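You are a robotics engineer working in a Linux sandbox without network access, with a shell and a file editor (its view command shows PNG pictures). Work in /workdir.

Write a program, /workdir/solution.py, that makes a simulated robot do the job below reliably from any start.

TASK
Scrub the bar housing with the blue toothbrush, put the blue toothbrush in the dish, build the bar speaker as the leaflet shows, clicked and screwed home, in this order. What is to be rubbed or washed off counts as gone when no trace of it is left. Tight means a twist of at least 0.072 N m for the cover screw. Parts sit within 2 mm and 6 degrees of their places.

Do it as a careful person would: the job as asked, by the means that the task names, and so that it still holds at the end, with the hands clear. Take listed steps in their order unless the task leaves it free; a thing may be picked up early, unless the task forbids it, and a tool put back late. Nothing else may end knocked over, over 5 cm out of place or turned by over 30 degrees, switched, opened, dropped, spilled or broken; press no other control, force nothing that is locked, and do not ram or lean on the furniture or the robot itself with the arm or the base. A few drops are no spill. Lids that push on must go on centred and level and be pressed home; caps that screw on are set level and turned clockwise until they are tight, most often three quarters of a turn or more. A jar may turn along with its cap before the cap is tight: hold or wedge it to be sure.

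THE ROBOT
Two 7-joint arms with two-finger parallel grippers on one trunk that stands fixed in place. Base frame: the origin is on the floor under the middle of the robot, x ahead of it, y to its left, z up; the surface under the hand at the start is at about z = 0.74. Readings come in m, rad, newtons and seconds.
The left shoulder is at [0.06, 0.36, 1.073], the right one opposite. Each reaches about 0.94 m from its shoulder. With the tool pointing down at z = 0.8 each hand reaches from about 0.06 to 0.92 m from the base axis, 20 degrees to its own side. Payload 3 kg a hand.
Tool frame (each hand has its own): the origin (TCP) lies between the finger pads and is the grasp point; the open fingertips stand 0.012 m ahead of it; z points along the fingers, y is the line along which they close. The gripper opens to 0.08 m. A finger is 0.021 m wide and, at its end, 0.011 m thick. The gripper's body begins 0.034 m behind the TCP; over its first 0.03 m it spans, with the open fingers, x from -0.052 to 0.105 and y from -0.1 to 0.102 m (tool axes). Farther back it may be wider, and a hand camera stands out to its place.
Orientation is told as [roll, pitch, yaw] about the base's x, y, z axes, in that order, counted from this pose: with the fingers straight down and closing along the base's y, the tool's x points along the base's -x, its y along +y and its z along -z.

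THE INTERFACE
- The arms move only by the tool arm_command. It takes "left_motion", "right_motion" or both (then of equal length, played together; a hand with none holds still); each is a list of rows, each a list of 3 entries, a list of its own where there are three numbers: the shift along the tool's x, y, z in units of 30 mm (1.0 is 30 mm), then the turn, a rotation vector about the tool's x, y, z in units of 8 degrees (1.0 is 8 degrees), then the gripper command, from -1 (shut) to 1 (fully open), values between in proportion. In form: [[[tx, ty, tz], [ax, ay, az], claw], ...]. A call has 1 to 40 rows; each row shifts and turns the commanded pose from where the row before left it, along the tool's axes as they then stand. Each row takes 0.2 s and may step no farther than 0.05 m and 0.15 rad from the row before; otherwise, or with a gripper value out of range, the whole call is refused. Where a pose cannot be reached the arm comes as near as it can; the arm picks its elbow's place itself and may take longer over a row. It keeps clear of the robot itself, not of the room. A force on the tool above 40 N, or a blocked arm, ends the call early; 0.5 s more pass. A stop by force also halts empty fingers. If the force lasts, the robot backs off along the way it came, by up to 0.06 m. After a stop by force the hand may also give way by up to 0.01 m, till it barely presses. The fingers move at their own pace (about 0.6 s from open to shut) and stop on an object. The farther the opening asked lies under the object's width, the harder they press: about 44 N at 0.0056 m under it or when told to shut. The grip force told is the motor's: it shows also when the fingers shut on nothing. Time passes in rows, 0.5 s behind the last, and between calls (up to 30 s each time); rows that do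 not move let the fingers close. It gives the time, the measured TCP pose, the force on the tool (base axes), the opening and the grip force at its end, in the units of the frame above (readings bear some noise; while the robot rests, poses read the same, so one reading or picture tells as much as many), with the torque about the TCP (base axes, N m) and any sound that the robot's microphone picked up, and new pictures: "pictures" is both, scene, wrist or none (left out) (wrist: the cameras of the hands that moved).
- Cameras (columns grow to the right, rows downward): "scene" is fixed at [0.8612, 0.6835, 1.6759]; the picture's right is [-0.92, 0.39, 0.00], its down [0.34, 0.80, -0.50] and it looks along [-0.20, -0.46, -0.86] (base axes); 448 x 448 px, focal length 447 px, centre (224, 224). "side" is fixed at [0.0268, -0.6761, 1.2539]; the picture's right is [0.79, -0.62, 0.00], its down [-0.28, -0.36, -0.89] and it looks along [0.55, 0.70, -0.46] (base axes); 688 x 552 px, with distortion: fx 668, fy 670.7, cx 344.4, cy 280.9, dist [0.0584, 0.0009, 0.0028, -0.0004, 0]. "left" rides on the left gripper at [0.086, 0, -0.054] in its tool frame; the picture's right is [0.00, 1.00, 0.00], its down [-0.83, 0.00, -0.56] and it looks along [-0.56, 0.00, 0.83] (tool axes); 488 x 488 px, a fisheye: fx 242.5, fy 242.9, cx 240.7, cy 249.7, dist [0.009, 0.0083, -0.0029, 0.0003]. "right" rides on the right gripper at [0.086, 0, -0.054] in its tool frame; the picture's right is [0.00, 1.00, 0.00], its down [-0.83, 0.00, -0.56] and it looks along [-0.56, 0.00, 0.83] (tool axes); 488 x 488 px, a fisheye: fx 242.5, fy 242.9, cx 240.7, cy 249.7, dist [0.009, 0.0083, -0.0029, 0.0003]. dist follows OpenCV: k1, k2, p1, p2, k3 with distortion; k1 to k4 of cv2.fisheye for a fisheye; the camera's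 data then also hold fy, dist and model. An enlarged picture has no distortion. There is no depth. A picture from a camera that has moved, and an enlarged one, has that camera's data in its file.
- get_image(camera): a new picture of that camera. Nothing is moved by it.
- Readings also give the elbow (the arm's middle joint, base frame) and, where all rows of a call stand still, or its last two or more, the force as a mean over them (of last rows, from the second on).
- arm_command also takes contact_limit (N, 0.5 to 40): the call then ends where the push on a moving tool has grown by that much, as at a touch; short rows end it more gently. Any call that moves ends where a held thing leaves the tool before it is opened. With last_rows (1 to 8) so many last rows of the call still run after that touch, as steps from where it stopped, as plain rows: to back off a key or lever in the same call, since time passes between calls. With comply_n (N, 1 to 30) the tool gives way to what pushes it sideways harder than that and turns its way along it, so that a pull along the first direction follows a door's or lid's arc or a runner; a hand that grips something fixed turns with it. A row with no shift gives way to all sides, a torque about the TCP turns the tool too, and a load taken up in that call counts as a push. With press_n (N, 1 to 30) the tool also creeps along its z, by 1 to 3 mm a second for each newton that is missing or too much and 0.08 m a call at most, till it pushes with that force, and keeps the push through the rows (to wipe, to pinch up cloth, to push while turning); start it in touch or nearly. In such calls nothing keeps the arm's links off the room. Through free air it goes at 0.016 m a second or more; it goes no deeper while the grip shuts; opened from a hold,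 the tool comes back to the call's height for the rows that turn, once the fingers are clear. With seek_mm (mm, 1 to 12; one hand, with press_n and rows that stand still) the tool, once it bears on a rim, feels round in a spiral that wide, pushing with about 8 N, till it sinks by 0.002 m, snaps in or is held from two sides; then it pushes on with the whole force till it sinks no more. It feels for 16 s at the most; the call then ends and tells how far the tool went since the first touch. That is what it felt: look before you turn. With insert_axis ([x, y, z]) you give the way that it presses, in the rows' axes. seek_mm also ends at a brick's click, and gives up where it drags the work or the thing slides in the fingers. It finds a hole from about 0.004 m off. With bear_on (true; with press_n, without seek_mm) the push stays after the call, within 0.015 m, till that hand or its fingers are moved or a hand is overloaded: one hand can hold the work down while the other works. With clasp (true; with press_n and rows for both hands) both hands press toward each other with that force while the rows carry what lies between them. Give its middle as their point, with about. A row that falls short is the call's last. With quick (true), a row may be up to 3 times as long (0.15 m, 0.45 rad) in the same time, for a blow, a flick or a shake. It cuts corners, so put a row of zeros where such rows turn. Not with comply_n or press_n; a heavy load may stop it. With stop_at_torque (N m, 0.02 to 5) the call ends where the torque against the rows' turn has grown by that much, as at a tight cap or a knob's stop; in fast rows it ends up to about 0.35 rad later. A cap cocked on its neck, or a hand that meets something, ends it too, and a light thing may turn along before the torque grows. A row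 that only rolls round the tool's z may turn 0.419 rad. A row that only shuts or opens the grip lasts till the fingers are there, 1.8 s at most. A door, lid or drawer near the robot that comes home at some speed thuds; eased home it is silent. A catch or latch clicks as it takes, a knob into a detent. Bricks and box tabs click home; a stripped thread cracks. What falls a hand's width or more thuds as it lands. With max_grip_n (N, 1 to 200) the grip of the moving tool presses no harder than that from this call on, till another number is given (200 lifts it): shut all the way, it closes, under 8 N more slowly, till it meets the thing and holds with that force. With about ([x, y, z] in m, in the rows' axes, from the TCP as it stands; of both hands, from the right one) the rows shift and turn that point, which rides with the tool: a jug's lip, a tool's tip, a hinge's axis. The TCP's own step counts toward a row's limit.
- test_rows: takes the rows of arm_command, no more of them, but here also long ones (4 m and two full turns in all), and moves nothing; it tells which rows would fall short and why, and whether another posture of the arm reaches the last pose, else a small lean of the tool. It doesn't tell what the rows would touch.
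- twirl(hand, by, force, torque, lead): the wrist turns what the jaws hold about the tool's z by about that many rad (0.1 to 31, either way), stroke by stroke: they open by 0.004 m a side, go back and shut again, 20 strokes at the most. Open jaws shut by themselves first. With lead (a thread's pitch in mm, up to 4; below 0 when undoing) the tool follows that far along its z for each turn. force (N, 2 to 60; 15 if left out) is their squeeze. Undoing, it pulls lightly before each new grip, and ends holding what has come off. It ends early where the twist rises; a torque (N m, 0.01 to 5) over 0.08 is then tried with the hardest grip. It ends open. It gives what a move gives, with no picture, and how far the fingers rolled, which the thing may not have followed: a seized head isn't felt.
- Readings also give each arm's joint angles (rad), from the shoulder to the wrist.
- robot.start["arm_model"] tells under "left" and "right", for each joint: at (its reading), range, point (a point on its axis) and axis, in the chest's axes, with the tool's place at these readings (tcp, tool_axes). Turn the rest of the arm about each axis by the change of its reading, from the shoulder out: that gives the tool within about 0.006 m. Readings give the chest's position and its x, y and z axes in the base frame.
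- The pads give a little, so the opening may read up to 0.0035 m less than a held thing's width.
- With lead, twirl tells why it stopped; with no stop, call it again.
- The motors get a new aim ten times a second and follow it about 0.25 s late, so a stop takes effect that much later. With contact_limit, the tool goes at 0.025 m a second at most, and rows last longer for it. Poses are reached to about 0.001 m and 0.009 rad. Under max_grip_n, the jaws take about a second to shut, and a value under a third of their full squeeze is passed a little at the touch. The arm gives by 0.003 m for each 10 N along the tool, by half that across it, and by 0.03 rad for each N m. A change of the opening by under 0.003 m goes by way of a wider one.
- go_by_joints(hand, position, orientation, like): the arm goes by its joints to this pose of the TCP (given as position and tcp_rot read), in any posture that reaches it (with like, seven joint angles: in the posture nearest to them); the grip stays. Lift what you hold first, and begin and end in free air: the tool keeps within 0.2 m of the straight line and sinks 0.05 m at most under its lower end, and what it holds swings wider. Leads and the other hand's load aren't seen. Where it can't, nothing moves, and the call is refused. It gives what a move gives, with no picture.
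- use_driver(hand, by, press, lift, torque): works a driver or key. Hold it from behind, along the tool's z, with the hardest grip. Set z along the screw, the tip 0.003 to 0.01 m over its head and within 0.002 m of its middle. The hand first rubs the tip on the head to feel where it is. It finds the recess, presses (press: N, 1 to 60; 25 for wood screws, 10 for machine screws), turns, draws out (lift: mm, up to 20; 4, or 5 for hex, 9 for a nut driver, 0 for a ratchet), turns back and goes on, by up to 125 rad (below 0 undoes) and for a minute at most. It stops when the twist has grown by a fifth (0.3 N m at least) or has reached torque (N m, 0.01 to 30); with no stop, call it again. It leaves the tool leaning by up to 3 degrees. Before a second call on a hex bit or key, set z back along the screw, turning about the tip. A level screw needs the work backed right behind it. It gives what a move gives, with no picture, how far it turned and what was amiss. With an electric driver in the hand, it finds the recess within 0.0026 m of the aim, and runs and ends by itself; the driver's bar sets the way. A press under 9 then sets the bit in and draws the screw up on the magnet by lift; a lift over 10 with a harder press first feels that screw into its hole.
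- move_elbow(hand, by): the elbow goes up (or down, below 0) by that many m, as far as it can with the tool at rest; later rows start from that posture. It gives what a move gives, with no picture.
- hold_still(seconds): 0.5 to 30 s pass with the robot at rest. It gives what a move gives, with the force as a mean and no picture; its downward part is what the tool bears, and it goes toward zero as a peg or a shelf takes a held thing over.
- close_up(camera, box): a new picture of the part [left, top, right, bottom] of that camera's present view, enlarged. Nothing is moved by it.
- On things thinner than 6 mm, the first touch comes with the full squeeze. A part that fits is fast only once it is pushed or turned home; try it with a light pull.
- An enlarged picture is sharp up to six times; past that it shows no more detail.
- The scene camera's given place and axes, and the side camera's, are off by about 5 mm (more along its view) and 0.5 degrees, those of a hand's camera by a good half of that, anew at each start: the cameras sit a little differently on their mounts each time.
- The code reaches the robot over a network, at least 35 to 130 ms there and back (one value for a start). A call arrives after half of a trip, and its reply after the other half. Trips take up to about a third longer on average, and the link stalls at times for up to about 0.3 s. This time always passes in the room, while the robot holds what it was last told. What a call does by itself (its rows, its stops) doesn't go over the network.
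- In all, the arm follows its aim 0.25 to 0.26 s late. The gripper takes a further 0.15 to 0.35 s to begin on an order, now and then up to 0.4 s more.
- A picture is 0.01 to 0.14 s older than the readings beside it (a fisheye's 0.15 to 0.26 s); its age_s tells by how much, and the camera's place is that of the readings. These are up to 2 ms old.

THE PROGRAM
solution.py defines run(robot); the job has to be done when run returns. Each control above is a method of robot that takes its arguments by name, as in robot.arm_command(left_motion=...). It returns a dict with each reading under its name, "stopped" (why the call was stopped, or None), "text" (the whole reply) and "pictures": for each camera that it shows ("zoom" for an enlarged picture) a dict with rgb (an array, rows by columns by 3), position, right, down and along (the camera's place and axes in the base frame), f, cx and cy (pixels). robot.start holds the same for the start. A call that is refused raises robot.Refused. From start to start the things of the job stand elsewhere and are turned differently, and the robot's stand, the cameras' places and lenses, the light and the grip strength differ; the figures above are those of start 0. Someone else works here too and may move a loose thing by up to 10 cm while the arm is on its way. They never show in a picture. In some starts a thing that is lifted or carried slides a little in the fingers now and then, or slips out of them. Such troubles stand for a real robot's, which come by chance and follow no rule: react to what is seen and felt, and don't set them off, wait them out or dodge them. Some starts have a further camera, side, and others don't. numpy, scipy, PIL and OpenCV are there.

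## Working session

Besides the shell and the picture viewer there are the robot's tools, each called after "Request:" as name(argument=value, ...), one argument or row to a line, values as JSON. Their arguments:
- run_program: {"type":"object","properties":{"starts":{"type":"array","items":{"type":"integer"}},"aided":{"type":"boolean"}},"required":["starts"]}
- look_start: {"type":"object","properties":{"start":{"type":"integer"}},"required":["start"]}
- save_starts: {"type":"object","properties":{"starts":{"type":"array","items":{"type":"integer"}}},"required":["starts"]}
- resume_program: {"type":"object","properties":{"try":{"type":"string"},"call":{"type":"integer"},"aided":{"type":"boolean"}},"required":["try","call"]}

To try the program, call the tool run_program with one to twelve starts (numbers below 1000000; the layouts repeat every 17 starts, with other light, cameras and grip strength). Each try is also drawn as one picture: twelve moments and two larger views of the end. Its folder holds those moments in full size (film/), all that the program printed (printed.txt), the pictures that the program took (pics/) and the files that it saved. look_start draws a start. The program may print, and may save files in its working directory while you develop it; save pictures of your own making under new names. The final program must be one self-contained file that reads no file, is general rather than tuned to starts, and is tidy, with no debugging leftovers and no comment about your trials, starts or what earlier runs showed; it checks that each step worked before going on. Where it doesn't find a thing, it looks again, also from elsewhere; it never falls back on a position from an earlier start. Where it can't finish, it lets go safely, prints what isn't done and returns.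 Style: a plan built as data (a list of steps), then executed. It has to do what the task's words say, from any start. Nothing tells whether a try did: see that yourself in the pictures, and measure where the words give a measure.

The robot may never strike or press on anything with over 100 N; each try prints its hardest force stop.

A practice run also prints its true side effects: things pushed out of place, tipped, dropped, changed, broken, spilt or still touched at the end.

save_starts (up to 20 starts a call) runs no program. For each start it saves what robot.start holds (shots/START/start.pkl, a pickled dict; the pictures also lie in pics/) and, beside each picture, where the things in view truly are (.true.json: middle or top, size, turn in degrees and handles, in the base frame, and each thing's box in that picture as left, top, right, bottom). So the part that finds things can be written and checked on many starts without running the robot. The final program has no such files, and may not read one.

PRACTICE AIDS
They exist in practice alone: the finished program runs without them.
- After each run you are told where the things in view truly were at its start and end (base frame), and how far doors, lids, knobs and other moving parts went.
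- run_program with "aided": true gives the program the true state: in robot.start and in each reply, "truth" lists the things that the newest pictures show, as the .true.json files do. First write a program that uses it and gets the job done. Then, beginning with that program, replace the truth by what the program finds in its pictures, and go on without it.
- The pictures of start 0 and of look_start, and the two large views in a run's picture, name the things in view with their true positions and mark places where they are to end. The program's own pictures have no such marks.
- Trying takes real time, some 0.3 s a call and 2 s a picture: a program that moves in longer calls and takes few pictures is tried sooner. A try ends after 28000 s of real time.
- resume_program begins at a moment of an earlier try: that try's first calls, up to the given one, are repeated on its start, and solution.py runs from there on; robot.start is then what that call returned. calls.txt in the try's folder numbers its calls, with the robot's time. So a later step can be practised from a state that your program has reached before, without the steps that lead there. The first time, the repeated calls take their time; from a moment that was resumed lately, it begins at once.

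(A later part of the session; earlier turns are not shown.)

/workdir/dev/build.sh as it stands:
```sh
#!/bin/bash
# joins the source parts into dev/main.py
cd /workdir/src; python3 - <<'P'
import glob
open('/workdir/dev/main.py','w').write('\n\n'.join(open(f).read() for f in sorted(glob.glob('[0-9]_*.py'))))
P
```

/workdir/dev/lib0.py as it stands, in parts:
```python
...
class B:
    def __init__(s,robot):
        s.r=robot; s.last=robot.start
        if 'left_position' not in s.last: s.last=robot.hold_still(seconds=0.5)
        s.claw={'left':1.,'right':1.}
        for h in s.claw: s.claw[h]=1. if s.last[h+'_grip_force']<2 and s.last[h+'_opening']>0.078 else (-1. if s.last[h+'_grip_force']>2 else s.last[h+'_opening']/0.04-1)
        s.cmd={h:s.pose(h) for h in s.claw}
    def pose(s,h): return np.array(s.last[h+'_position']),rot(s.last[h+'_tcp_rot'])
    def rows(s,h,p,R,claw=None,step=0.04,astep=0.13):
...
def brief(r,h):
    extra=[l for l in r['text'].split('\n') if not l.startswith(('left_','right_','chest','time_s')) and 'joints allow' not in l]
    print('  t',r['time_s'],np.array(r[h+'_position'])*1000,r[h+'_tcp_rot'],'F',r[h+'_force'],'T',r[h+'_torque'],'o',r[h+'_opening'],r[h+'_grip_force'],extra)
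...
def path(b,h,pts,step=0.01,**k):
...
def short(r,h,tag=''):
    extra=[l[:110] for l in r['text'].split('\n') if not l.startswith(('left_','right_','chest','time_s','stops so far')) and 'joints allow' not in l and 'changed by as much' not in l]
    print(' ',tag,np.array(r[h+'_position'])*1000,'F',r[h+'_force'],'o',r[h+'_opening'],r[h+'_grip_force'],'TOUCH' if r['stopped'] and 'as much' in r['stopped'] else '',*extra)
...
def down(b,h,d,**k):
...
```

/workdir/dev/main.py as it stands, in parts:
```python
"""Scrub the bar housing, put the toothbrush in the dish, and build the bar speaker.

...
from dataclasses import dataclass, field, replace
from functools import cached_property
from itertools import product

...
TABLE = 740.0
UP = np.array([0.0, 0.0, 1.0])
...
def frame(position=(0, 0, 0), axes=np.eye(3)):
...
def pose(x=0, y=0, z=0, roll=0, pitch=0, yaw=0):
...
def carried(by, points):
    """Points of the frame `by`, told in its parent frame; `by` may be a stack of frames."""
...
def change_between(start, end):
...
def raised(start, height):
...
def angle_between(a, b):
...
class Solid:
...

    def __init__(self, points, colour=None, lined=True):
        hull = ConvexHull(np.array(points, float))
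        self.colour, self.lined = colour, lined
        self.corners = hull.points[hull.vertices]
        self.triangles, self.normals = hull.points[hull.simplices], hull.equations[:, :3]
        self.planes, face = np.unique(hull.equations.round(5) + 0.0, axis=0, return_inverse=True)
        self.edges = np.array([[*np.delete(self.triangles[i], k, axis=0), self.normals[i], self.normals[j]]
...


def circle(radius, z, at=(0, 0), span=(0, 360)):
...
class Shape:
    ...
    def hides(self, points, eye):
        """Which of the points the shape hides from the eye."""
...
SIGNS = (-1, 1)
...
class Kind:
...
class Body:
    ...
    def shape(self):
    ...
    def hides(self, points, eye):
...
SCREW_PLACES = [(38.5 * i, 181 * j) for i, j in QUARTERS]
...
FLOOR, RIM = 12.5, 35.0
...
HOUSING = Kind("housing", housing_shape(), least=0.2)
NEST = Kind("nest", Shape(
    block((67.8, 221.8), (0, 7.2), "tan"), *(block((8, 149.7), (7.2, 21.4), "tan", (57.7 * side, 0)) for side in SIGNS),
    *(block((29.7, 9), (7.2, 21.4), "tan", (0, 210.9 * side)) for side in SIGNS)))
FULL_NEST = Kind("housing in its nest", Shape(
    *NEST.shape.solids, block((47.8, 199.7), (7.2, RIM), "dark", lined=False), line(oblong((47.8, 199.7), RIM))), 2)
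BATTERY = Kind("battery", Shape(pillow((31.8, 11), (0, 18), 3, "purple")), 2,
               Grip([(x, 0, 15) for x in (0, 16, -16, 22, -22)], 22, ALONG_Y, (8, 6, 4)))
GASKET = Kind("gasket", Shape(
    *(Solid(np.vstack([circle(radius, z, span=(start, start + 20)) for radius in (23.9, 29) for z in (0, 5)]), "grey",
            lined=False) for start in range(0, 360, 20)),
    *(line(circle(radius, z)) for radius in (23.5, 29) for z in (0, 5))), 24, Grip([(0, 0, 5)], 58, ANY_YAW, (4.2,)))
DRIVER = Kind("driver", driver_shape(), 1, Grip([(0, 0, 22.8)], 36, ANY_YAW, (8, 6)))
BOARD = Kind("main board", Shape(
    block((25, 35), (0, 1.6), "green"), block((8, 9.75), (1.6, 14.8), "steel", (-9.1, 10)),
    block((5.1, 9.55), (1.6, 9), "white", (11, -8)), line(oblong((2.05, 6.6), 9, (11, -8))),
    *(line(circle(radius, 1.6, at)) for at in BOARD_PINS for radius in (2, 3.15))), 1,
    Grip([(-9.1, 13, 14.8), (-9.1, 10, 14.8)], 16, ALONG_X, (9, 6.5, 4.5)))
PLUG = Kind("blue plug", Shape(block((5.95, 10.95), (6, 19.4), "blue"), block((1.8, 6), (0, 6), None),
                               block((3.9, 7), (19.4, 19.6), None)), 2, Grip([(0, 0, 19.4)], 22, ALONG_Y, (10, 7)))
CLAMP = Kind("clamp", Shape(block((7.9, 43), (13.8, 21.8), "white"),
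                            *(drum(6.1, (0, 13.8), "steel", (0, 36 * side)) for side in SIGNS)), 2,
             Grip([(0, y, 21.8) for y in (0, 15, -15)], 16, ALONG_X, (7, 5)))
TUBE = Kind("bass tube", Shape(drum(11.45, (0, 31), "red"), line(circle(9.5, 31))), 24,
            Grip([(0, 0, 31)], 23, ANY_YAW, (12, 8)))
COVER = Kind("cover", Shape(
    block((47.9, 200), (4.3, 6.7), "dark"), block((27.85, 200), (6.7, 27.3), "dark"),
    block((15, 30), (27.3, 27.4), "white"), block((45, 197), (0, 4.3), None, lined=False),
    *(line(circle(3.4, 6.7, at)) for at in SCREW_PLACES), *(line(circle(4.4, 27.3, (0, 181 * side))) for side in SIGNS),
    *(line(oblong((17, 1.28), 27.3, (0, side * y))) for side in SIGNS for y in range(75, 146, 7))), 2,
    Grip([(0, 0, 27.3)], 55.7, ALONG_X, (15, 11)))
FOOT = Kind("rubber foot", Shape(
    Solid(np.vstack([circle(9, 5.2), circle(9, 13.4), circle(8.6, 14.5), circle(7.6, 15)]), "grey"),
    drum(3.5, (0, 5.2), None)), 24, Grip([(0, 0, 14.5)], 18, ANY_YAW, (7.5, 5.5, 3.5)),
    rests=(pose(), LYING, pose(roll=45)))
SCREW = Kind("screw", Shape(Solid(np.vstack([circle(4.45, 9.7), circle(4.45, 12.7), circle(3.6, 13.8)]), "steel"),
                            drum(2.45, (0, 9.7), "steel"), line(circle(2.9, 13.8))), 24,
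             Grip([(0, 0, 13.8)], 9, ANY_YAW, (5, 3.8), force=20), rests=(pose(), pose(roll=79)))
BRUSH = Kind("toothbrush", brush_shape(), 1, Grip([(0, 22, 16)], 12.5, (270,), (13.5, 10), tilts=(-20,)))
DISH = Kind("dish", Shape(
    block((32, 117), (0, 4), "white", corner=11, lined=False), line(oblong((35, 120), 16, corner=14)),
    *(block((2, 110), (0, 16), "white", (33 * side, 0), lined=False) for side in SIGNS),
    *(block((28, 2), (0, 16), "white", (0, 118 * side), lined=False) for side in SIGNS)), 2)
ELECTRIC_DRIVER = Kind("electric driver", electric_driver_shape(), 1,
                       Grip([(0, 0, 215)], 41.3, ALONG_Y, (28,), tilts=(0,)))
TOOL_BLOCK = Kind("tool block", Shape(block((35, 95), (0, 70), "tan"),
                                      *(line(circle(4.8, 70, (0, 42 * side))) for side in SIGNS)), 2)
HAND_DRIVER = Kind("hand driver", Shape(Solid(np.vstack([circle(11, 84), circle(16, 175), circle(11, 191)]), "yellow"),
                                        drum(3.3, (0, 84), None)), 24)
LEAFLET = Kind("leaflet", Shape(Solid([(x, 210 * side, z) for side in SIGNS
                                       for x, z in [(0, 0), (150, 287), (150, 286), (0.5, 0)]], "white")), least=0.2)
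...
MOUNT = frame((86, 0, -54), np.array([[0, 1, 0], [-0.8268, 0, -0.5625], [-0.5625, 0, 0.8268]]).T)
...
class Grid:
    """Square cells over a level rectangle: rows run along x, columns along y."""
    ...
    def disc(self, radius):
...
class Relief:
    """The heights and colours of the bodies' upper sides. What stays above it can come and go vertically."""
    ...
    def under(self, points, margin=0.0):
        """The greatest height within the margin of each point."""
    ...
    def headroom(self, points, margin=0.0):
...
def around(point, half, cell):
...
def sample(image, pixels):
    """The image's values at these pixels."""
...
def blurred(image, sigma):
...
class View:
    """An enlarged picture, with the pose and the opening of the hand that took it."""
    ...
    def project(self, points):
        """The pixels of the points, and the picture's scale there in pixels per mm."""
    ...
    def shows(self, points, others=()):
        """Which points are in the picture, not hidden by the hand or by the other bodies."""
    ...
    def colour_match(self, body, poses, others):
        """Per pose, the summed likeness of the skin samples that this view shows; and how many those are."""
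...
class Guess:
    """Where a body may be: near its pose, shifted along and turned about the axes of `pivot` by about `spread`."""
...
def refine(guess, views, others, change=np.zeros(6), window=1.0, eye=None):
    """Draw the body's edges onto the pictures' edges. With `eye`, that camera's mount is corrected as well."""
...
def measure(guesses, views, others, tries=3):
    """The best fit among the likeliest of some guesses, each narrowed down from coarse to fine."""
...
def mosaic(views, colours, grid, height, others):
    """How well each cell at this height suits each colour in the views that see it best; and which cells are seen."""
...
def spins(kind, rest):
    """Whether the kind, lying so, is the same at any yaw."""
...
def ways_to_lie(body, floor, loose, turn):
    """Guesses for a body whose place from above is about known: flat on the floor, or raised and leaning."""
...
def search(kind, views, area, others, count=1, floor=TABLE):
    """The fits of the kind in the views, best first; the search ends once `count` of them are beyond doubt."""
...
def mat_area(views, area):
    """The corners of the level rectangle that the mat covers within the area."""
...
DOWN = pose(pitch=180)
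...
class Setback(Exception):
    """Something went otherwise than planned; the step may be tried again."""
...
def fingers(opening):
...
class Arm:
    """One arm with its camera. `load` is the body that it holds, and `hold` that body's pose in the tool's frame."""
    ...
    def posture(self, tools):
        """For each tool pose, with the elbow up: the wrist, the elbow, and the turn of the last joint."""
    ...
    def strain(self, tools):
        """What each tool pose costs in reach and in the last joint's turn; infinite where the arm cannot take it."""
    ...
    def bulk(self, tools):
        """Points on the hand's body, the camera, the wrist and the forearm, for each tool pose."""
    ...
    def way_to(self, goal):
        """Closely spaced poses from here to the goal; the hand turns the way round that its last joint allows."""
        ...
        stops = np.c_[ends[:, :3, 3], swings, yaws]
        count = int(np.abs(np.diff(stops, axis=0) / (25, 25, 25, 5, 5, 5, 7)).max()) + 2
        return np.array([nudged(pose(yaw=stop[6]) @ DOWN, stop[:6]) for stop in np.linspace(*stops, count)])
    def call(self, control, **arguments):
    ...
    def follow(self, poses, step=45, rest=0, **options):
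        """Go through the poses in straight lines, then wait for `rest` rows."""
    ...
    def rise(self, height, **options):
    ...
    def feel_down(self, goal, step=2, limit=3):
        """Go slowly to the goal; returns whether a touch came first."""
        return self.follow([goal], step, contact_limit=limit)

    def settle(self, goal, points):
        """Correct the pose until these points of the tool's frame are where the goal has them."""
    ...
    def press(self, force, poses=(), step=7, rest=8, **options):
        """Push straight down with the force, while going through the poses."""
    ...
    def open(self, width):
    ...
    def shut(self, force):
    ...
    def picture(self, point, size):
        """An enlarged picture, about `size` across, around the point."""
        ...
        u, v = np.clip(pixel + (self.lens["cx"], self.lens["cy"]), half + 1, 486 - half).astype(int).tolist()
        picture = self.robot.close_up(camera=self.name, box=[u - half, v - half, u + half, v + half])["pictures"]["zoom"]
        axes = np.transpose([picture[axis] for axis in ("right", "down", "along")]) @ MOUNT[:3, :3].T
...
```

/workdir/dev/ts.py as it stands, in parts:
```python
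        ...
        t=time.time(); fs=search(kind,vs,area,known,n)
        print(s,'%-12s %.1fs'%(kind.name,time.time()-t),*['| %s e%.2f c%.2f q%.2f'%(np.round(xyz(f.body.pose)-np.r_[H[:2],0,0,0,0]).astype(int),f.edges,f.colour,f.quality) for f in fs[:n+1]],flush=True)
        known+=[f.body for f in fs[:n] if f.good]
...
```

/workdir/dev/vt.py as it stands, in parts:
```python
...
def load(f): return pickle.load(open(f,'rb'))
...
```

View /tmp/a.png

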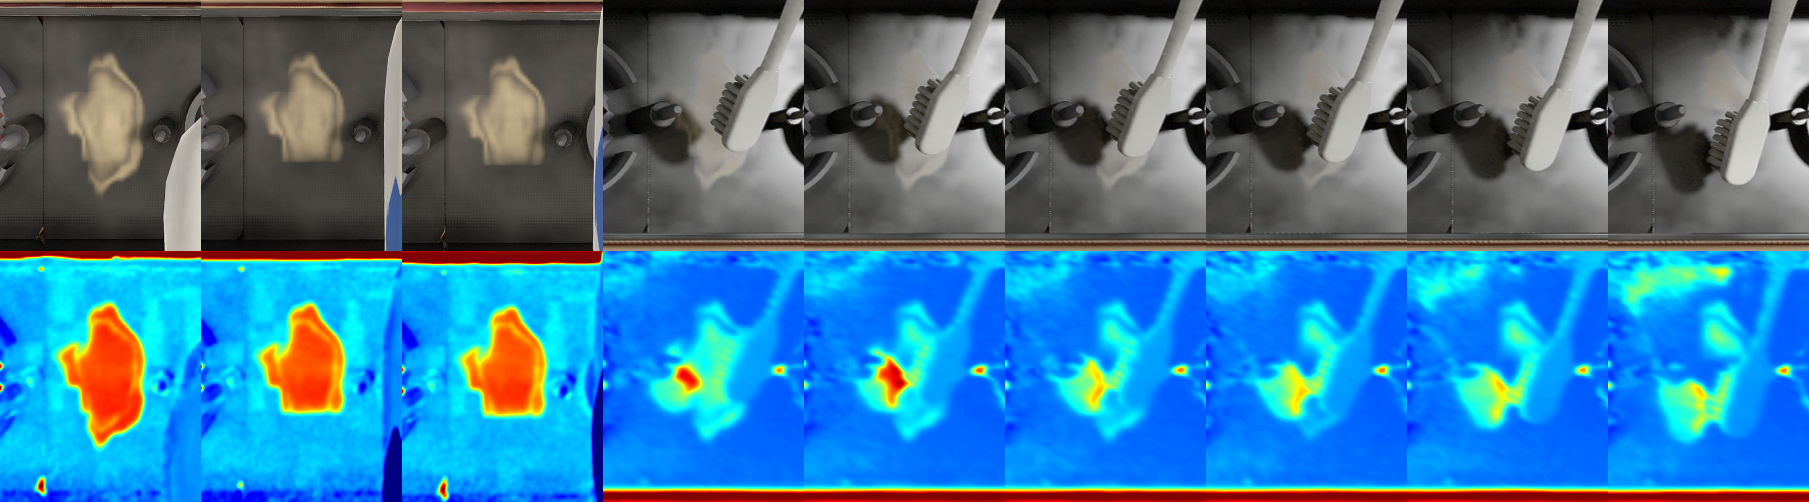

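```bash
cd /workdir; cat > src/6_plans.py <<'E'
# ---------------------------------------------------------------------------------------------------------------------
# Choosing where to look from and how to take hold

BENCH = Grid((150, -850), (1250, 850), 2)
FINGER_ROOM = [(0.5, 0.3, 7), (1.5, 1.0, 3), (3, 1.5, 0)]  # room to the side, room below, and what so little costs
BULK_ROOM = [(7, 3, 6), (12, 7, 2), (20, 12, 0)]
GAPS = [(5, 0), (2.5, 1.5)]  # between an open finger and the thing, and what so little costs
LET_GO = 1.8  # how far each finger draws back from a thing that it has placed


def tightness(relief, points, rooms):
    """The cost of the room that each set of points has; infinite where that is too little."""
    result = np.full(points.shape[:-2], np.inf)
    for side, below, cost in rooms:
        result[relief.headroom(points, side) > below] = cost
    return result


def slant(tools):
    return angle_between(tools[..., :3, 2], -UP)


class Site:
    """A place for the hand to work at. `litter` tells the heights of whatever else may lie there."""

    def __init__(self, bodies, point, litter=None):
        self.bench, self.close, self.litter = Relief(bodies, BENCH), Relief(bodies, around(point, 120, 0.5)), litter

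    def cost(self, arm, tools, opening):
        tips = carried(tools, fingers(opening))
        cost = tightness(self.close, tips, FINGER_ROOM) + tightness(self.bench, arm.bulk(tools), BULK_ROOM)
        return cost + 6 * (self.litter.headroom(tips, 1) < 0) if self.litter else cost


@dataclass
class Goals:
    """Poses of which any will do for a thing, with what each costs."""
    poses: np.ndarray
    costs: np.ndarray

    def ease(self, arm, grips, twists):
        """The tool poses for each grip and goal, and their costs in open space."""
        tools = self.poses @ grips[..., None, :, :]
        turning = np.abs(arm.posture(tools)[2] - twists[..., None]) / 200
        return tools, self.costs + arm.strain(tools) + slant(tools) / 12 + turning

    def best(self, arm, grip, twist, opening, site):
        """The cost and the pose of the goal that is easiest with this grip."""
        tools, costs = self.ease(arm, grip, np.array(twist))
        within = np.isfinite(costs)
        if within.any():
            costs[within] += site.cost(arm, tools[within], opening)
        return costs.min(), self.poses[costs.argmin()]


@dataclass
class Grasp:
    """The tool's pose in the thing's frame as it comes down and once it holds, and the opening for coming down."""
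    approach: np.ndarray
    grip: np.ndarray
    opening: float
    cost: float


@cache
def grips_of(kind):
    """All the tool's poses on the kind, the same rolled to either side about the pads' touch, and their costs."""
    grip = kind.grip
    choices = np.array([(*top, *rest) for top, *rest in product(grip.tops, grip.yaws, grip.tilts, grip.bites,
                                                                (0, 3.5, -3.5, 6.5, -6.5))])
    tops, (yaws, tilts, bites, offsets) = choices[:, :3], choices[:, 3:].T
    touches, pads = np.tile(np.eye(4), (2, len(choices), 1, 1))
    touches[:, :3, :3] = Rotation.from_euler("ZY", np.c_[yaws, tilts + 180], degrees=True).as_matrix()
    touches[:, :3, 3], pads[:, :3, 3] = tops - np.outer(bites / 2, UP), np.c_[offsets, 0 * bites, bites / 2 - 12]
    costs = 4 * (1 - bites / grip.bites[0]) + (offsets / 4) ** 2 + norm(tops - grip.tops[0], axis=1) / 20
    rolls = np.array([0, 7, -7, 14, -14])
    return np.array([touches @ pose(roll=roll) @ pads for roll in rolls]), costs + np.abs(rolls)[:, None] / 2.5


def best_grasp(arm, body, site, goals, goal_site, shunned=()):
    """The cheapest grasp with which the arm can take the body and bring it to one of the goals, or None."""
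    width = body.kind.grip.width
    grips, costs = grips_of(body.kind)
    tools = body.pose @ grips
    twists = arm.posture(tools)[2]
    costs = costs + arm.strain(tools) + slant(tools) / 12 + np.abs(twists + 45) / 200
    for tool in shunned:
        costs += 10 * (norm(tools[..., :3, :3] - tool[:3, :3], axis=(-1, -2)) < 0.4)
    bounds = costs + goals.ease(arm, grips[0], twists[0])[1].min(-1)
    order = np.argsort(bounds, axis=None)
    best = Grasp(None, None, 0, np.inf)
    for batch in np.array_split(order, len(order) // 60 + 1)[:60]:
        rolls, picks = np.unravel_index(batch[bounds.flat[batch] < best.cost], bounds.shape)
        if not len(picks):
            break
        rooms = np.array([site.cost(arm, tools[rolls, picks], width + 2 * gap) + cost for gap, cost in GAPS])
        for roll, pick, room, choice in zip(rolls, picks, rooms.min(0), rooms.argmin(0)):
            if bounds[roll, pick] + room < best.cost:
                cost = costs[roll, pick] + room
                cost += goals.best(arm, grips[0, pick], twists[0, pick], width + 2 * LET_GO, goal_site)[0]
                if cost < best.cost:
                    best = Grasp(grips[roll, pick], grips[0, pick], width + 2 * GAPS[choice][0], cost)
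    return best if np.isfinite(best.cost) else None


def vantage(arm, point, distance, yaw, lean, relief, bodies):
    """A tool pose from which the camera sees the point, about from that distance and yaw, and leaning so far."""
    choices = np.array(list(product(range(0, 360, 15), (0, 15, 30), (0, 40, 90, 160), (24, 8))))
    tools = np.array([frame(point) @ pose(pitch=-lean - more, yaw=yaw + turn) @ pose(z=distance + back, pitch=sight)
                      @ DOWN @ frame(-MOUNT[:3, 3]) for turn, more, back, sight in choices])
    costs = np.abs((choices[:, 0] + 180) % 360 - 180) / 70 + choices[:, 1:] @ (0.15, 0.02, -0.02) + 2 * arm.strain(tools)
    for k in np.argsort(costs)[:np.isfinite(costs).sum()]:
        camera = carried(tools[k], MOUNT[:3, 3])
        room = min(relief.headroom(points, 20) for points in (arm.tips(tools[k]), arm.bulk(tools[k])))
        if room > 15 and not any(body.hides(circle(10, 15) + point, camera).any() for body in bodies):
            return tools[k]
    raise Setback(f"the {arm.name} hand finds no place to look from")


def arched(heights):
    """The lowest arch that stays above these heights."""
    steps = np.arange(len(heights))
    return np.max([np.interp(steps, ends, heights[list(ends)], -np.inf, -np.inf) for ends in combinations(steps, 2)], 0)
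E
cat > src/7_bench.py <<'E'
# ---------------------------------------------------------------------------------------------------------------------
# Finding, taking and setting down

FITTINGS = [(TOOL_BLOCK, 1), (LEAFLET, 1)]
LOOSE = [(COVER, 1), (DISH, 1), (BOARD, 1), (BRUSH, 1), (BATTERY, 1), (TUBE, 2), (DRIVER, 2), (CLAMP, 2), (GASKET, 2),
         (PLUG, 1), (FOOT, 2), (SCREW, 4)]
WORK_AREA = np.array([(-140, -620), (480, 600)])  # around the housing
TALLEST = 235


@dataclass(frozen=True)
class Seat:
    """Where a kind belongs on a base, how hard it is pushed home, and from how high above that it is let go."""
    kind: Kind
    base: Kind
    place: tuple
    push: float = 3
    drop: float = 0
    leeway: tuple = ((pose(), 0),)  # changes of the place that will do, with their costs

    def goals(self, base):
        turns = [pose(yaw=yaw) for yaw in np.arange(self.kind.turns) * 360 / self.kind.turns]
        poses, costs = zip(*[(raised(base.pose @ frame(self.place) @ change @ turn, self.drop), cost)
                             for change, cost in self.leeway for turn in turns])
        return Goals(np.array(poses), np.array(costs, float))


class Bench:
    """What is known of the bench, and the two arms that work at it."""

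    def __init__(self, robot):
        self.left, self.right = Arm(robot, "left"), Arm(robot, "right")
        self.bodies = []  # all that is known to be there
        self.mounted = []  # the housing, and what moves with it
        self.leads = []  # doubtful sightings
        self.shunned = []  # tool poses at which a grasp has failed
        self.ground = TABLE + TALLEST  # until the tall things are known, they may be anywhere
        self.area = None

    def one(self, kind):
        return next(body for body in [*self.mounted, *self.bodies] if body.kind is kind)

    def without(self, *bodies):
        return [body for body in self.bodies if body not in bodies]

    def arms_for(self, point):
        """Both arms, first the one on the point's side of the housing."""
        middle = self.mounted[0].middle[1] if self.mounted else 0
        return [self.left, self.right][::1 if point[1] > middle - 1 else -1]

    def park(self, arm):
        goal = frame(arm.shoulder * (1, 1.8, 1) + (290, 0, -20)) @ DOWN
        if norm(arm.tool[:3, 3] - goal[:3, 3]) > 20:
            self.move(arm, goal)

    def travel(self, arm, goal):
        """Bring the tool to the goal, with the other arm out of the way."""
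        self.park(self.right if arm is self.left else self.left)
        self.move(arm, goal)

    def move(self, arm, goal):
        """Go straight up, over all that is in the way, and straight down to the goal."""
        relief, way = Relief(self.without(arm.load), BENCH, self.ground), arm.way_to(goal)
        lack = np.maximum(16 - np.minimum(relief.headroom(arm.tips(way), 20), relief.headroom(arm.bulk(way), 20)), 0)
        way[:, 2, 3] = arched(way[:, 2, 3] + lack)
        arm.follow([way[0]] * 3 * int(lack[0] > 1) + list(way[1:]), rest=1)
        if lack[-1] > 1 and arm.feel_down(goal, 5, 6):
            arm.rise(15)
            raise Setback(f"the {arm.name} hand met something on its way down")

    def look(self, arm, point, size, distance=None, yaw=0, lean=0):
        others = self.without(arm.load)
        tall = [body for body in others if body.corners[:, 2].max() > TABLE + 65]
        distance = distance or max(170, 0.9 * size)
        self.travel(arm, vantage(arm, point, distance, yaw, lean, Relief(others, BENCH, self.ground), tall))
        return arm.picture(point, size)

    def find_housing(self):
        """Look for the housing from where the hands are, then from other places."""
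        area = np.array([(250, -450), (900, 450)])
        views = [arm.picture(arm.tool[:3, 3] * (1, 0.5, 0) + UP * TABLE, 560) for arm in (self.left, self.right)]
        for point in [None, *(np.array([x, y, TABLE]) for x in (450, 620) for y in (120, -120))]:
            if point is not None:
                views.append(self.look(self.arms_for(point)[0], point, 500, 400))
            for fit in search(FULL_NEST, views, area, [])[:1]:
                if fit.good:
                    self.mounted = [Body(HOUSING, fit.body.pose @ pose(yaw=180 * (fit.body.pose[0, 0] < 0)))]
                    self.bodies = [Body(NEST, fit.body.pose), *self.mounted]
                    return
        raise Setback("the housing is not to be seen")

    def survey(self, shift=(0, 0), yaw=0):
        """Pictures of the whole work area from above."""
        places = [(x, y) for k, y in enumerate(range(440, -441, -220)) for x in (0, 270)[::(-1) ** k]]
        points = [np.r_[self.mounted[0].middle[:2] + place + shift, TABLE] for place in places]
        return [self.look(self.arms_for(point)[0], point, 340, 370, yaw) for point in points]

    def note(self, kind, count, views, floor=TABLE):
        """Search the views for that many of the kind; what is sure goes among the bodies, the rest among the leads."""
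        fits = search(kind, views, self.area, self.bodies, count, floor)
        sure = [fit.body for fit in fits[:count] if fit.good]
        self.bodies += sure
        self.leads += [fit.body for fit in fits if fit.body not in sure and fit.quality > 0.4 * kind.least]
        return sure

    def calibrate(self, arm):
        """Measure the housing from several sides, and with it where the camera sits on the hand."""
        housing, side = self.mounted[0], np.sign(arm.shoulder[1])
        views = [self.look(arm, carried(housing.pose, (0, side * y, 20)), 150, 180, yaw, lean)
                 for y, yaw, lean in [(140, -90, 30), (140, 60, 30), (0, 0, 25), (-140, -45, 0)]]
        fits = []
        for flip in (0, 180):
            arm.eye.mount, body = MOUNT, replace(housing, pose=housing.pose @ pose(yaw=flip))
            for window in (3, 1):
                fit = refine(Guess(body, (3, 3, 0.2, 0.05, 0.05, 1)), views, [self.one(NEST)], window=window, eye=arm.eye)
                body = fit.body
            fits.append((fit, arm.eye.mount))
        fit, arm.eye.mount = max(fits, key=lambda entry: entry[0].edges)
        if fit.edges < 0.4:
            raise Setback(f"the {arm.name} camera's pictures of the housing do not agree")
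        housing.pose, housing.views = fit.body.pose, housing.views + tuple(views)

    def look_around(self):
        self.ground = TABLE + TALLEST
        self.find_housing()
        views = self.survey()
        self.area = mat_area(views, self.mounted[0].middle[:2] + WORK_AREA)
        for kind, count in FITTINGS:
            if not self.note(kind, count, views):
                views += self.survey((40, 60), -120)
                if not self.note(kind, count, views):
                    raise Setback(f"the {kind.name} is not to be seen")
        self.note_drivers(views)
        self.ground = TABLE + 30
        self.calibrate(self.right)
        self.calibrate(self.left)
        self.ground, self.leads = TABLE, []
        self.refit(self.one(TOOL_BLOCK), views, (2, 2, 0, 0, 0, 1))
        for kind, count in LOOSE:
            self.note(kind, count, views)

    def note_drivers(self, views):
        """Tell by their colours in which of the block's two holes each driver stands."""
        stand = self.one(TOOL_BLOCK)
        orders = [[Body(kind, stand.pose @ pose(yaw=flip) @ pose(0, y, 6)) for kind, y in
                   [(ELECTRIC_DRIVER, 42), (HAND_DRIVER, -42)]] for flip in (0, 180)]
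        drivers = max(orders, key=lambda order: sum(view.colour_match(body, body.pose[None], [])[0][0]
                                                    for body in order for view in views))
        stand.pose = drivers[0].pose @ pose(0, -42, -6)
        self.bodies += drivers

    def refit(self, body, views, spread=(1.2, 1.2, 0, 0, 0, 0.3)):
        """Measure a known body anew; what is mounted on it moves along."""
        fit = measure([Guess(body, spread)], views, self.without(body))
        if fit.good:
            change = fit.body.pose @ inv(body.pose)
            for moved in self.mounted if body is self.mounted[0] else [body]:
                moved.pose = change @ moved.pose
        return fit.good

    def floor_under(self, body):
        """The height of what the body lies on, if that is known."""
        relief = Relief([other for other in self.without(body) if other.kind.shape.radius > 100 and other.kind is not LEAFLET],
                        around(body.middle, 4, 1))
        return float(np.median(relief.heights))

    def inspect(self, lead, reach):
        """Look down on the lead's place; returns the thing, if it is within that reach, as one of the bodies."""
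        self.bodies, kind = self.without(lead), lead.kind
        view = self.look(self.arms_for(lead.middle)[0], lead.middle, 2 * (kind.shape.radius + reach) + 30)
        area = np.clip(lead.middle[:2] + [[-reach], [reach]], *self.area)
        for fit in search(kind, [view], area, self.bodies, floor=self.floor_under(lead))[:1]:
            if fit.good:
                self.bodies.append(fit.body)
                return fit.body

    def find(self, kind, first=None):
        """A loose thing of this kind, seen from close by. Looks where it was, then around there, then everywhere."""
        for shift, yaw in [(None, None), ((50, 70), -150), ((-20, -70), 60)]:
            if shift:
                self.note(kind, 1, self.survey(shift, yaw))
            known = [body for body in self.without(*self.mounted) if body.kind is kind]
            for lead in sorted(known, key=lambda body: body is not first):
                body = self.inspect(lead, 15)
                if not body and (lead := self.inspect(lead, 115)):
                    body = self.inspect(lead, 15)
                if body:
                    return body
            for lead in [lead for lead in self.leads if lead.kind is kind]:
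                self.leads.remove(lead)
                if body := self.inspect(lead, 15):
                    return body
        raise Setback(f"the {kind.name} is not to be seen")

    def site_of(self, body):
        """The body's site, with all that its picture from above shows on the mat around it as litter."""
        litter = Relief([], around(body.middle, 70, 1))
        maps, seen = mosaic(body.views[:1], ["mat"], litter.grid, TABLE + 8, self.bodies)
        clear = Relief(self.bodies, litter.grid).under(litter.grid.places(), 3) == TABLE
        strange = cv2.morphologyEx((seen & clear & (maps["mat"] < 0.1)).astype(np.uint8), cv2.MORPH_OPEN, np.ones((3, 3)))
        litter.heights[strange > 0] = TABLE + 16
        return Site(self.bodies, body.middle, litter)

    def choose_grasp(self, body, goals):
        site, goal_site = self.site_of(body), Site(self.without(body), goals.poses[0, :3, 3])
        for arm in self.arms_for(body.middle):
            if grasp := best_grasp(arm, body, site, goals, goal_site, self.shunned):
                return arm, grasp
        raise Setback(f"neither hand can take the {body.kind.name} as it lies")

    def look_again(self, arm, body):
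        """Measure the body anew, with a further picture from where the hand is."""
        view, others = arm.picture(body.middle, min(2 * body.shape.radius + 30, 160)), self.without(body)
        guesses = [Guess(body, (1, 1, 1, 1, 1, 0 if spins(body.kind, body.pose) else 2), odds=0.9),
                   *ways_to_lie(body, self.floor_under(body), 1, 2)]
        fit = measure(guesses, [*body.views, view], others, tries=4)
        if not refine(Guess(fit.body, np.zeros(6)), [view], others).good:
            raise Setback(f"the {body.kind.name} is no longer where it was seen")
        body.pose, body.views = fit.body.pose, (*body.views, view)

    def take(self, body, goals):
        """Take hold of the body in a way that suits the goals; returns the arm that holds it."""
        for _ in range(3):
            (arm, grasp), seen = self.choose_grasp(body, goals), body.pose
            arm.open(grasp.opening)
            self.travel(arm, raised(body.pose @ grasp.approach, 40))
            self.look_again(arm, body)
            if norm(change_between(seen, body.pose) / (2, 2, 2, 4, 4, 4)) < 1:
                break
        tool = body.pose @ grasp.approach
        arm.follow([raised(tool, 30)])
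        self.shunned.append(tool)
        if arm.feel_down(tool, 5, 4):
            arm.rise(30)
            raise Setback(f"a finger met something beside the {body.kind.name}")
        arm.settle(tool, fingers(grasp.opening)[:1] * [[1, 1, -3], [-1, -1, -3]])
        arm.shut(body.kind.grip.force)
        if not -3.5 < arm.opening - body.kind.grip.width < 1.5:
            arm.open(grasp.opening)
            arm.rise(30)
            raise Setback(f"the fingers missed the {body.kind.name}")
        self.shunned.pop()
        arm.load, arm.hold, body.views = body, inv(grasp.grip), ()
        return arm

    def check_hold(self, arm, view):
        """Measure how the load sits in the fingers."""
        body = replace(arm.load, pose=view.tool @ arm.hold)
        guesses = [Guess(body, (0.8, 0.3, 0.15, 0.7, 1.5, 1), view.tool),
                   Guess(body, (3, 0.4, 3, 1.5, 6, 2), view.tool, odds=0.85)]
        fit = measure(guesses, [view], [])
        if fit.good:
            arm.hold = inv(view.tool) @ fit.body.pose
            arm.load.pose = arm.tool @ arm.hold
        return fit.good

    def lack(self, arm, tool, side, below):
        """By how much the tool pose must be raised for the fingers and the load to have that much room."""
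        relief = Relief(self.without(arm.load), around(carried(tool, arm.hold[:3, 3]), arm.load.shape.radius + 90, 0.5))
        return below - relief.headroom(arm.tips(tool), side)

    def best_goal(self, arm, goals):
        site = Site(self.without(arm.load), goals.poses[0, :3, 3])
        cost, goal = goals.best(arm, inv(arm.hold), arm.posture(arm.tool)[2], arm.opening + 2 * LET_GO, site)
        if not np.isfinite(cost):
            raise Setback(f"the {arm.load.kind.name} cannot be set down as it is held")
        return goal

    def let_go(self, arm):
        width = arm.load.kind.grip.width
        arm.ease()
        arm.open(width + 2 * LET_GO)
        arm.rise(35)
E
cat > src/8_job.py <<'E'
# ---------------------------------------------------------------------------------------------------------------------
# The job

BRISTLES = np.array([0, -92, 0])  # the foremost tips, in the brush's frame
BRUSH_SLOPE = 37
STROKE = 7
DRIVER_LEANS = [(pose(), 0), *((pose(yaw=way) @ pose(roll=lean) @ pose(yaw=-way), 2 * lean)
                               for lean in (2, 4, 6) for way in range(0, 360, 45))]
IN_DISH = tuple((pose(0, y, z + 12, pitch=roll) @ pose(z=-12, yaw=turn), abs(y) / 10 + abs(roll) / 8 + z / 3 + turn / 90)
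                for y, z, roll, turn in product((0, 16, -16), (2, 7, 13), (0, -12, -22, -32, 12), (0, 180)))


class Job(Bench):
    """The steps of the job. Each may be tried again after a setback, and goes on from the state that it finds."""

    def __init__(self, robot):
        super().__init__(robot)
        self.at_work = None  # the thing that the present step has begun with
        self.stain = None

    def holding(self, kind, goals):
        """The arm that holds a thing of this kind, which is picked up first if need be."""
        for arm in (self.left, self.right):
            if arm.load and arm.load.kind is kind:
                return arm
        self.at_work = self.find(kind, self.at_work)
        return self.take(self.at_work, goals)

    def dirt(self, views, contrast):
        """The points of the housing's floor, in its frame, that are yellower than the rest by the contrast."""
        housing = self.one(HOUSING)
        grid = around((0, 0), (40, 170), 1)
        points = grid.places(FLOOR + 0.2)
        bare = Relief([Body(HOUSING, pose())], grid, 0).under(points, 3) < FLOOR + 1
        bare &= np.hypot(points[..., 0], np.abs(points[..., 1]) - 118) > 28
        placed, stained = carried(housing.pose, points[bare]), np.zeros(grid.size, np.uint8)
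        for view in views:
            shown = view.shows(placed, self.bodies)
            if shown.sum() > 300:
                tint = sample(blurred(view.tint, 2), view.project(placed)[0][:, None])[:, 0]
                yellow = tint[:, 0] - tint[:, 1]
                stained[bare] |= shown & (yellow > np.quantile(yellow[shown], 0.4) + contrast)
        return points[cv2.morphologyEx(stained, cv2.MORPH_OPEN, grid.disc(2)) > 0]

    def brush_pose(self, x, y, height):
        """The brush across the housing, head down, with its foremost bristles that high over this place."""
        return self.one(HOUSING).pose @ pose(x, y, FLOOR + height, BRUSH_SLOPE, 0, 90) @ frame(-BRISTLES)

    def rub(self, arm, x, y):
        """Rub to and fro over this place of the floor, a bout at a time, as the brush gives way in the fingers."""
        for _ in range(2):
            self.travel(arm, self.brush_pose(x, y, 30) @ inv(arm.hold))
            view = arm.picture(carried(arm.load.pose, (0, -20, 12)), 130)
            self.check_hold(arm, view)
            self.refit(self.one(HOUSING), [view])
            arm.follow([self.brush_pose(x, y, height) @ inv(arm.hold) for height in (30, 8)], 15)
            arm.settle(self.brush_pose(x, y, 8) @ inv(arm.hold), carried(arm.hold, [BRISTLES]))
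            if not arm.feel_down(self.brush_pose(x, y, -6) @ inv(arm.hold), limit=2):
                raise Setback("the bristles do not find the floor")
            along = STROKE * self.one(HOUSING).pose[:3, 0]
            arm.press(2, [frame(along * way) @ arm.tool for way in (1, -1) * 9 + (0,)], STROKE + 0.1, rest=0)
            arm.rise(20)

    def scrub(self):
        housing = self.one(HOUSING)
        if self.stain is None:
            self.stain = self.dirt(housing.views, 0.15)
        if not len(self.stain):
            self.stain = self.dirt([self.look(self.left, housing.middle + (0, y, 0), 200, lean=30) for y in (-90, 90)], 0.1)
        if not len(self.stain):
            raise Setback("no dirt is to be seen in the housing")
        y, dirt = np.median(self.stain[:, 1]), self.stain
        arm = self.holding(BRUSH, Goals(self.brush_pose(0, y, 0)[None], np.zeros(1)))
        for _ in range(4):
            for x in np.unique(np.clip(np.round(dirt[:, 0] / 20), -1, 1)) * 19:
                self.rub(arm, x, y)
            views = []
            for side in SIGNS:
                self.travel(arm, self.brush_pose(100, y + 55 * side, 70) @ inv(arm.hold))
                views.append(arm.picture(carried(housing.pose, (0, y, FLOOR)), 110))
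            dirt = self.dirt(views, 0.06)
            dirt = dirt[norm(dirt[:, None] - self.stain, axis=2).min(1) < 2]
            if not len(dirt):
                return
        raise Setback("some dirt is left")

    def lay_in_dish(self):
        seat = Seat(BRUSH, DISH, (0, 0, 4), leeway=IN_DISH)
        arm = self.holding(BRUSH, seat.goals(self.one(DISH)))
        dish = self.find(DISH)
        goal = self.hover(arm, seat, dish)
        arm.feel_down(goal @ inv(arm.hold), 4, 2)
        self.let_go(arm)

    def hover(self, arm, seat, base):
        """Hold the load just over its seat and measure both; returns the pose that it is to have."""
        goal = inv(base.pose) @ self.best_goal(arm, seat.goals(base))
        tool = base.pose @ goal @ inv(arm.hold)
        self.travel(arm, raised(tool, self.lack(arm, tool, 6, 6)))
        view = arm.picture(arm.load.pose[:3, 3], np.clip(2 * arm.load.shape.radius + 50, 90, 150))
        self.check_hold(arm, view)
        self.refit(base, [view])
        return base.pose @ goal

    def insert(self, arm, seat, base):
        """Bring the load into its seat and push it home."""
        for attempt in range(4):
            goal = self.hover(arm, seat, base)
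            tool, corners = goal @ inv(arm.hold), carried(arm.hold, arm.load.shape.corners)
            entry = raised(tool, max(self.lack(arm, tool, 1.5, 2), 2))
            arm.follow([frame(UP * (arm.tool - tool)[2, 3]) @ tool])
            if not arm.feel_down(entry, 3):
                arm.settle(entry, corners)
                arm.feel_down(raised(tool, -3 if seat.push else 0))
            if seat.push:
                arm.press(seat.push, **({"seek_mm": 3} if attempt > 1 else {}))
            if (arm.load.pose - goal)[2, 3] < 1.5:
                return goal
            arm.ease()
            arm.rise(10)
        raise Setback(f"the {seat.kind.name} does not go home")

    def mount(self, seat):
        base = self.one(seat.base)
        arm = self.holding(seat.kind, seat.goals(base))
        part = arm.load
        goal = raised(self.insert(arm, seat, base), -seat.drop)
        self.let_go(arm)
        view = arm.picture(carried(goal, part.shape.middle), np.clip(2 * part.shape.radius + 50, 90, 200))
        part.pose, place = goal, inv(base.pose) @ goal
        self.refit(base, [view])
        part.pose = base.pose @ place
        fit = measure([Guess(part, (1.2, 1.2, 0.1, 0.3, 0.3, 1.5))], [view], self.without(part))
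        miss = change_between(part.pose, fit.body.pose)
        if not fit.good or norm(miss[:3]) > 1.8 or norm(miss[3:]) > 5:
            raise Setback(f"the {seat.kind.name} does not sit in its place")
        part.pose = fit.body.pose
        self.mounted.append(part)

    def take_driver(self):
        tool, stand = self.one(ELECTRIC_DRIVER), self.one(TOOL_BLOCK)
        tool.views = [self.look(self.right, tool.pose[:3, 3] + UP * 150, 230, yaw=yaw, lean=30) for yaw in (-60, 30)]
        self.refit(stand, tool.views, (2, 2, 0, 0, 0, 1))
        fit = measure([Guess(replace(tool, pose=stand.pose @ pose(0, 42, 6, yaw=yaw)), (0.7, 0.7, 0.5, 1.5, 1.5, 8),
                             stand.pose @ pose(0, 42, 6)) for yaw in (0, 90, 180, 270)], tool.views, self.without(tool))
        if not fit.good:
            raise Setback("the electric driver is not in its block")
        tool.pose = fit.body.pose
        self.take(tool, Goals(tool.pose[None], np.zeros(1)))

    def tighten(self, place):
        if not self.right.load:
            self.take_driver()
        arm, cover = self.right, self.one(COVER)
        screw = min((body for body in self.mounted if body.kind is SCREW),
                    key=lambda body: norm(body.pose[:2, 3] - carried(cover.pose, (*place, 0))[:2]))
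        seat = Seat(ELECTRIC_DRIVER, SCREW, (0, 0, 13.8), leeway=[(lean @ pose(yaw=yaw), cost) for lean, cost in DRIVER_LEANS
                                                                 for yaw in range(0, 360, 45)])
        goal = self.best_goal(arm, seat.goals(screw))
        self.travel(arm, raised(goal, 8) @ inv(arm.hold))
        view = arm.picture(goal[:3, 3], 70)
        self.check_hold(arm, view)
        self.refit(screw, [view], (1, 1, 0.1, 2, 2, 0))
        goal[:3, 3] = carried(screw.pose, seat.place)
        arm.settle(raised(goal, 5) @ inv(arm.hold), arm.hold[None, :3, 3])
        arm.call("use_driver", hand=arm.name, by=125, press=10, lift=4)
        arm.rise(15)

    def return_driver(self):
        seat = Seat(ELECTRIC_DRIVER, TOOL_BLOCK, (0, 42, 6))
        self.insert(self.right, seat, self.one(TOOL_BLOCK))
        self.let_go(self.right)

    def hands_clear(self):
        self.park(self.left)
        self.park(self.right)


def mounting(kind, base, *places, **how):
    return [(f"fit the {kind.name}", Job.mount, Seat(kind, base, place, **how)) for place in places]


PLAN = [
    ("look around", Job.look_around),
    ("scrub the housing", Job.scrub),
    ("put the toothbrush in the dish", Job.lay_in_dish),
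    *mounting(BATTERY, HOUSING, (0, 56, FLOOR)),
    *mounting(GASKET, HOUSING, (0, 118, FLOOR), (0, -118, FLOOR), push=0, drop=7.5),
    *mounting(BOARD, HOUSING, (0, 0, 25.6)),
    *mounting(DRIVER, HOUSING, (0, 118, 17.7), (0, -118, 17.7)),
    *mounting(PLUG, BOARD, (11, -8, 3), push=12),
    *mounting(CLAMP, HOUSING, (0, 118, 30.8), (0, -118, 30.8), push=6),
    *mounting(TUBE, HOUSING, (0, 181, FLOOR), (0, -181, FLOOR), push=10),
    *mounting(COVER, HOUSING, (0, 0, 30.7), push=6),
    *mounting(FOOT, COVER, (0, 181, 22.3), (0, -181, 22.3), push=12),
    *mounting(SCREW, COVER, *((*place, 2.3) for place in SCREW_PLACES), push=2),
    *(("tighten a cover screw", Job.tighten, place) for place in SCREW_PLACES),
    ("put the electric driver back", Job.return_driver),
    ("take the hands clear", Job.hands_clear),
]


def carry_out(job, name, action, *arguments):
    """Do one step of the plan, with further tries after setbacks; returns whether it is done."""
    job.at_work, job.shunned = None, []
    for _ in range(5):
        try:
            action(job, *arguments)
            return True
        except Setback as setback:
            print(f"{name}: {setback}")
    return False


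def run(robot):
    job = Job(robot)
    for number, step in enumerate(PLAN):
        if not carry_out(job, *step):
            print("Not done:", "; ".join(name for name, *_ in PLAN[number:]))
            return
    print("The job is done.")
E
sed -i 's/^from functools import cached_property/from functools import cache, cached_property/; s/^from itertools import product/from itertools import combinations, product/' src/1_geometry.py
sed -i 's/(25, 25, 25, 5, 5, 5, 7)/(33, 33, 33, 6, 6, 6, 8)/' src/5_arms.py
cat > dev/wrap.py <<'E'
"""development wrapper: logs, saves views and fits, pickles the state at each step for resuming"""
import sys,os,time,pickle,glob,traceback
os.environ['OMP_NUM_THREADS']='1'; os.environ['OPENBLAS_NUM_THREADS']='1'
sys.path.insert(0,'/workdir/dev')
import main
from main import *
cv2.setNumThreads(1)
np.set_printoptions(precision=1,suppress=True,linewidth=200)
KINDS={k.name:k for k in vars(main).values() if isinstance(k,Kind)}
def kind_named(n): return KINDS[n]
Kind.__reduce__=lambda k:(kind_named,(k.name,))
def _vs(v):
    d={k:x for k,x in v.__dict__.items() if k not in('tint','slopes','maps','rgb')}; d['rgb']=v.rgb.astype(np.uint8); return d
def _vset(v,d): v.__dict__.update(d); v.rgb=v.rgb.astype(np.float32); v.maps={}
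View.__getstate__=_vs; View.__setstate__=_vset
Arm.__getstate__=lambda a:{k:x for k,x in a.__dict__.items() if k not in('robot','reading')}
def xyz(T): return np.r_[T[:3,3]-[0,0,TABLE],Rotation.from_matrix(T[:3,:3]).as_euler('xyz',degrees=True)]
class S: calls=0; t0=time.time(); sim=0; n=0; truth=None; f=None; depth=0; job=None
def log(*a):
    print('%4d %4.0f %4.0f'%(S.calls,S.sim,time.time()-S.t0),*a,file=S.f,flush=True)
class Spy:
    def __init__(s,r): s.r=r; s.start=r.start; s.Refused=r.Refused
    def __getattr__(s,n):
        def f(**k):
            S.calls+=1; x=getattr(s.r,n)(**k); S.sim=x.get('time_s',S.sim)
            if x.get('truth'): S.truth=x['truth']
            h=k.get('hand') or ('left' if 'left_motion' in k else 'right' if 'right_motion' in k else None)
            extra=[l[:150] for l in x['text'].split('\n') if not l.startswith(('left_','right_','chest','time_s','stops so far')) and 'joints allow' not in l and 'changed by as much' not in l] if n!='close_up' else []
            if h: log('   .',n[:3],h[0],len(k.get(h+'_motion',[])),*['%s=%s'%(a[:5],b) for a,b in k.items() if a in('contact_limit','press_n','seek_mm')],np.array(x[h+'_position'])*1000-[0,0,740],np.degrees(x[h+'_tcp_rot']),'F',np.array(x[h+'_force']),'o%.1f'%(x[h+'_opening']*1000),'TOUCH' if 'as much' in (x['stopped'] or '') else '',*extra)
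            elif extra: log('   .',n,*extra)
            return x
        return f
def patch(owner,name,after=None,before=None):
    old=getattr(owner,name)
    def new(*a,**k):
        if before: before(*a,**k)
        r=old(*a,**k)
        if after: after(r,*a,**k)
        return r
    setattr(owner,name,new)
def saved(v,arm,*a,**k):
    S.n+=1; v.name='v%03d'%S.n; v.truth=S.truth; pickle.dump(v,open('v/%s.pkl'%v.name,'wb')); log('  pic',v.name,arm.name)
def fitted(f,guesses,views,others,*a,**k):
    if S.depth: return
    names=[v.name for v in views]
    log('  fit',f.body.kind.name,xyz(f.body.pose),'d',change_between(guesses[0].body.pose,f.body.pose),'e%.2f c%.2f o%.2f n%d'%(f.edges,f.colour,f.odds,f.seen),'' if f.good else 'BAD',*names[-3:])
    pickle.dump(([replace(g,body=replace(g.body,views=())) for g in guesses],names,[replace(b,views=()) for b in others],replace(f,body=replace(f.body,views=()))),open('v/f%04d_%s_%s.pkl'%(S.calls,names[-1] if names else '',f.body.kind.name.replace(' ','_')),'wb'))
def searching(*a,**k): S.depth+=1
def searched(fs,kind,views,area,others,*a,**k):
    S.depth-=1; log('  search',kind.name,*['| %s e%.2f c%.2f q%.2f'%(xyz(f.body.pose),f.edges,f.colour,f.quality) for f in fs[:6]],views[-1].name)
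    if fs and len(views)==1: pickle.dump(([],[views[0].name],[replace(b,views=()) for b in others],replace(fs[0],body=replace(fs[0].body,views=()))),open('v/f%04d_%s_%s.pkl'%(S.calls,views[0].name,kind.name.replace(' ','_')),'wb'))
def grasped(g,arm,body,*a,**k):
    log('  grasp',body.kind.name,arm.name,*(['none'] if g is None else [xyz(raised(g.approach@DOWN,TABLE)),'open %.0f cost %.1f'%(g.opening,g.cost)]))
def install():
    os.makedirs('v',exist_ok=True); S.f=open('log.txt','w')
    patch(Arm,'picture',saved); patch(main,'measure',fitted); patch(main,'search',searched,searching); patch(main,'best_grasp',grasped)
    patch(Bench,'calibrate',lambda r,b,arm:log('  calib',arm.name,np.round(change_between(np.eye(4),inv(MOUNT)@arm.eye.mount),2).tolist(),xyz(b.mounted[0].pose)))
    patch(Job,'dirt',lambda r,*a:log('  dirt',len(r),*([r.min(0),r.max(0)] if len(r) else [])))
    patch(Setback,'__init__',lambda r,e,*a:log('SETBACK',*a))
def run(robot,state=None,first=0,last=999,steps=None):
    install(); spy=Spy(robot)
    if state:
        job,first,S.calls,S.n=pickle.load(open(state,'rb')); r=spy.hold_still(seconds=.5)
        for a in (job.left,job.right): a.robot,a.reading=spy,r
        for f in glob.glob(os.path.dirname(state)+'/v/v*.pkl'):
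            if int(f[-7:-4])<=S.n: os.symlink(os.path.realpath(f),'v/'+os.path.basename(f))
    else: job=Job(spy)
    S.job=job
    for number,step in enumerate(PLAN):
        if number<first or number>last or (steps and number not in steps): continue
        pickle.dump((job,number,S.calls,S.n),open('s%02d.pkl'%number,'wb')); log('STEP',number,step[0])
        try: ok=carry_out(job,*step)
        except Exception: log(traceback.format_exc()); print(traceback.format_exc()[-600:]); ok=False
        if not ok: print('FAILED at',number,step[0]); break
    else: pickle.dump((job,min(last+1,number+1),S.calls,S.n),open('s%02d.pkl'%min(last+1,number+1),'wb'))
    print('calls',S.calls,'sim',S.sim,'real %.0f'%(time.time()-S.t0))
E
cat > solution.py <<'E'
import sys; sys.path.insert(0,'/workdir/dev')
import wrap
def run(robot): wrap.run(robot,last=2)
E
bash dev/build.sh; python3 -c "import sys; sys.path.insert(0,'dev'); import wrap"
```

```text
(no output)
```

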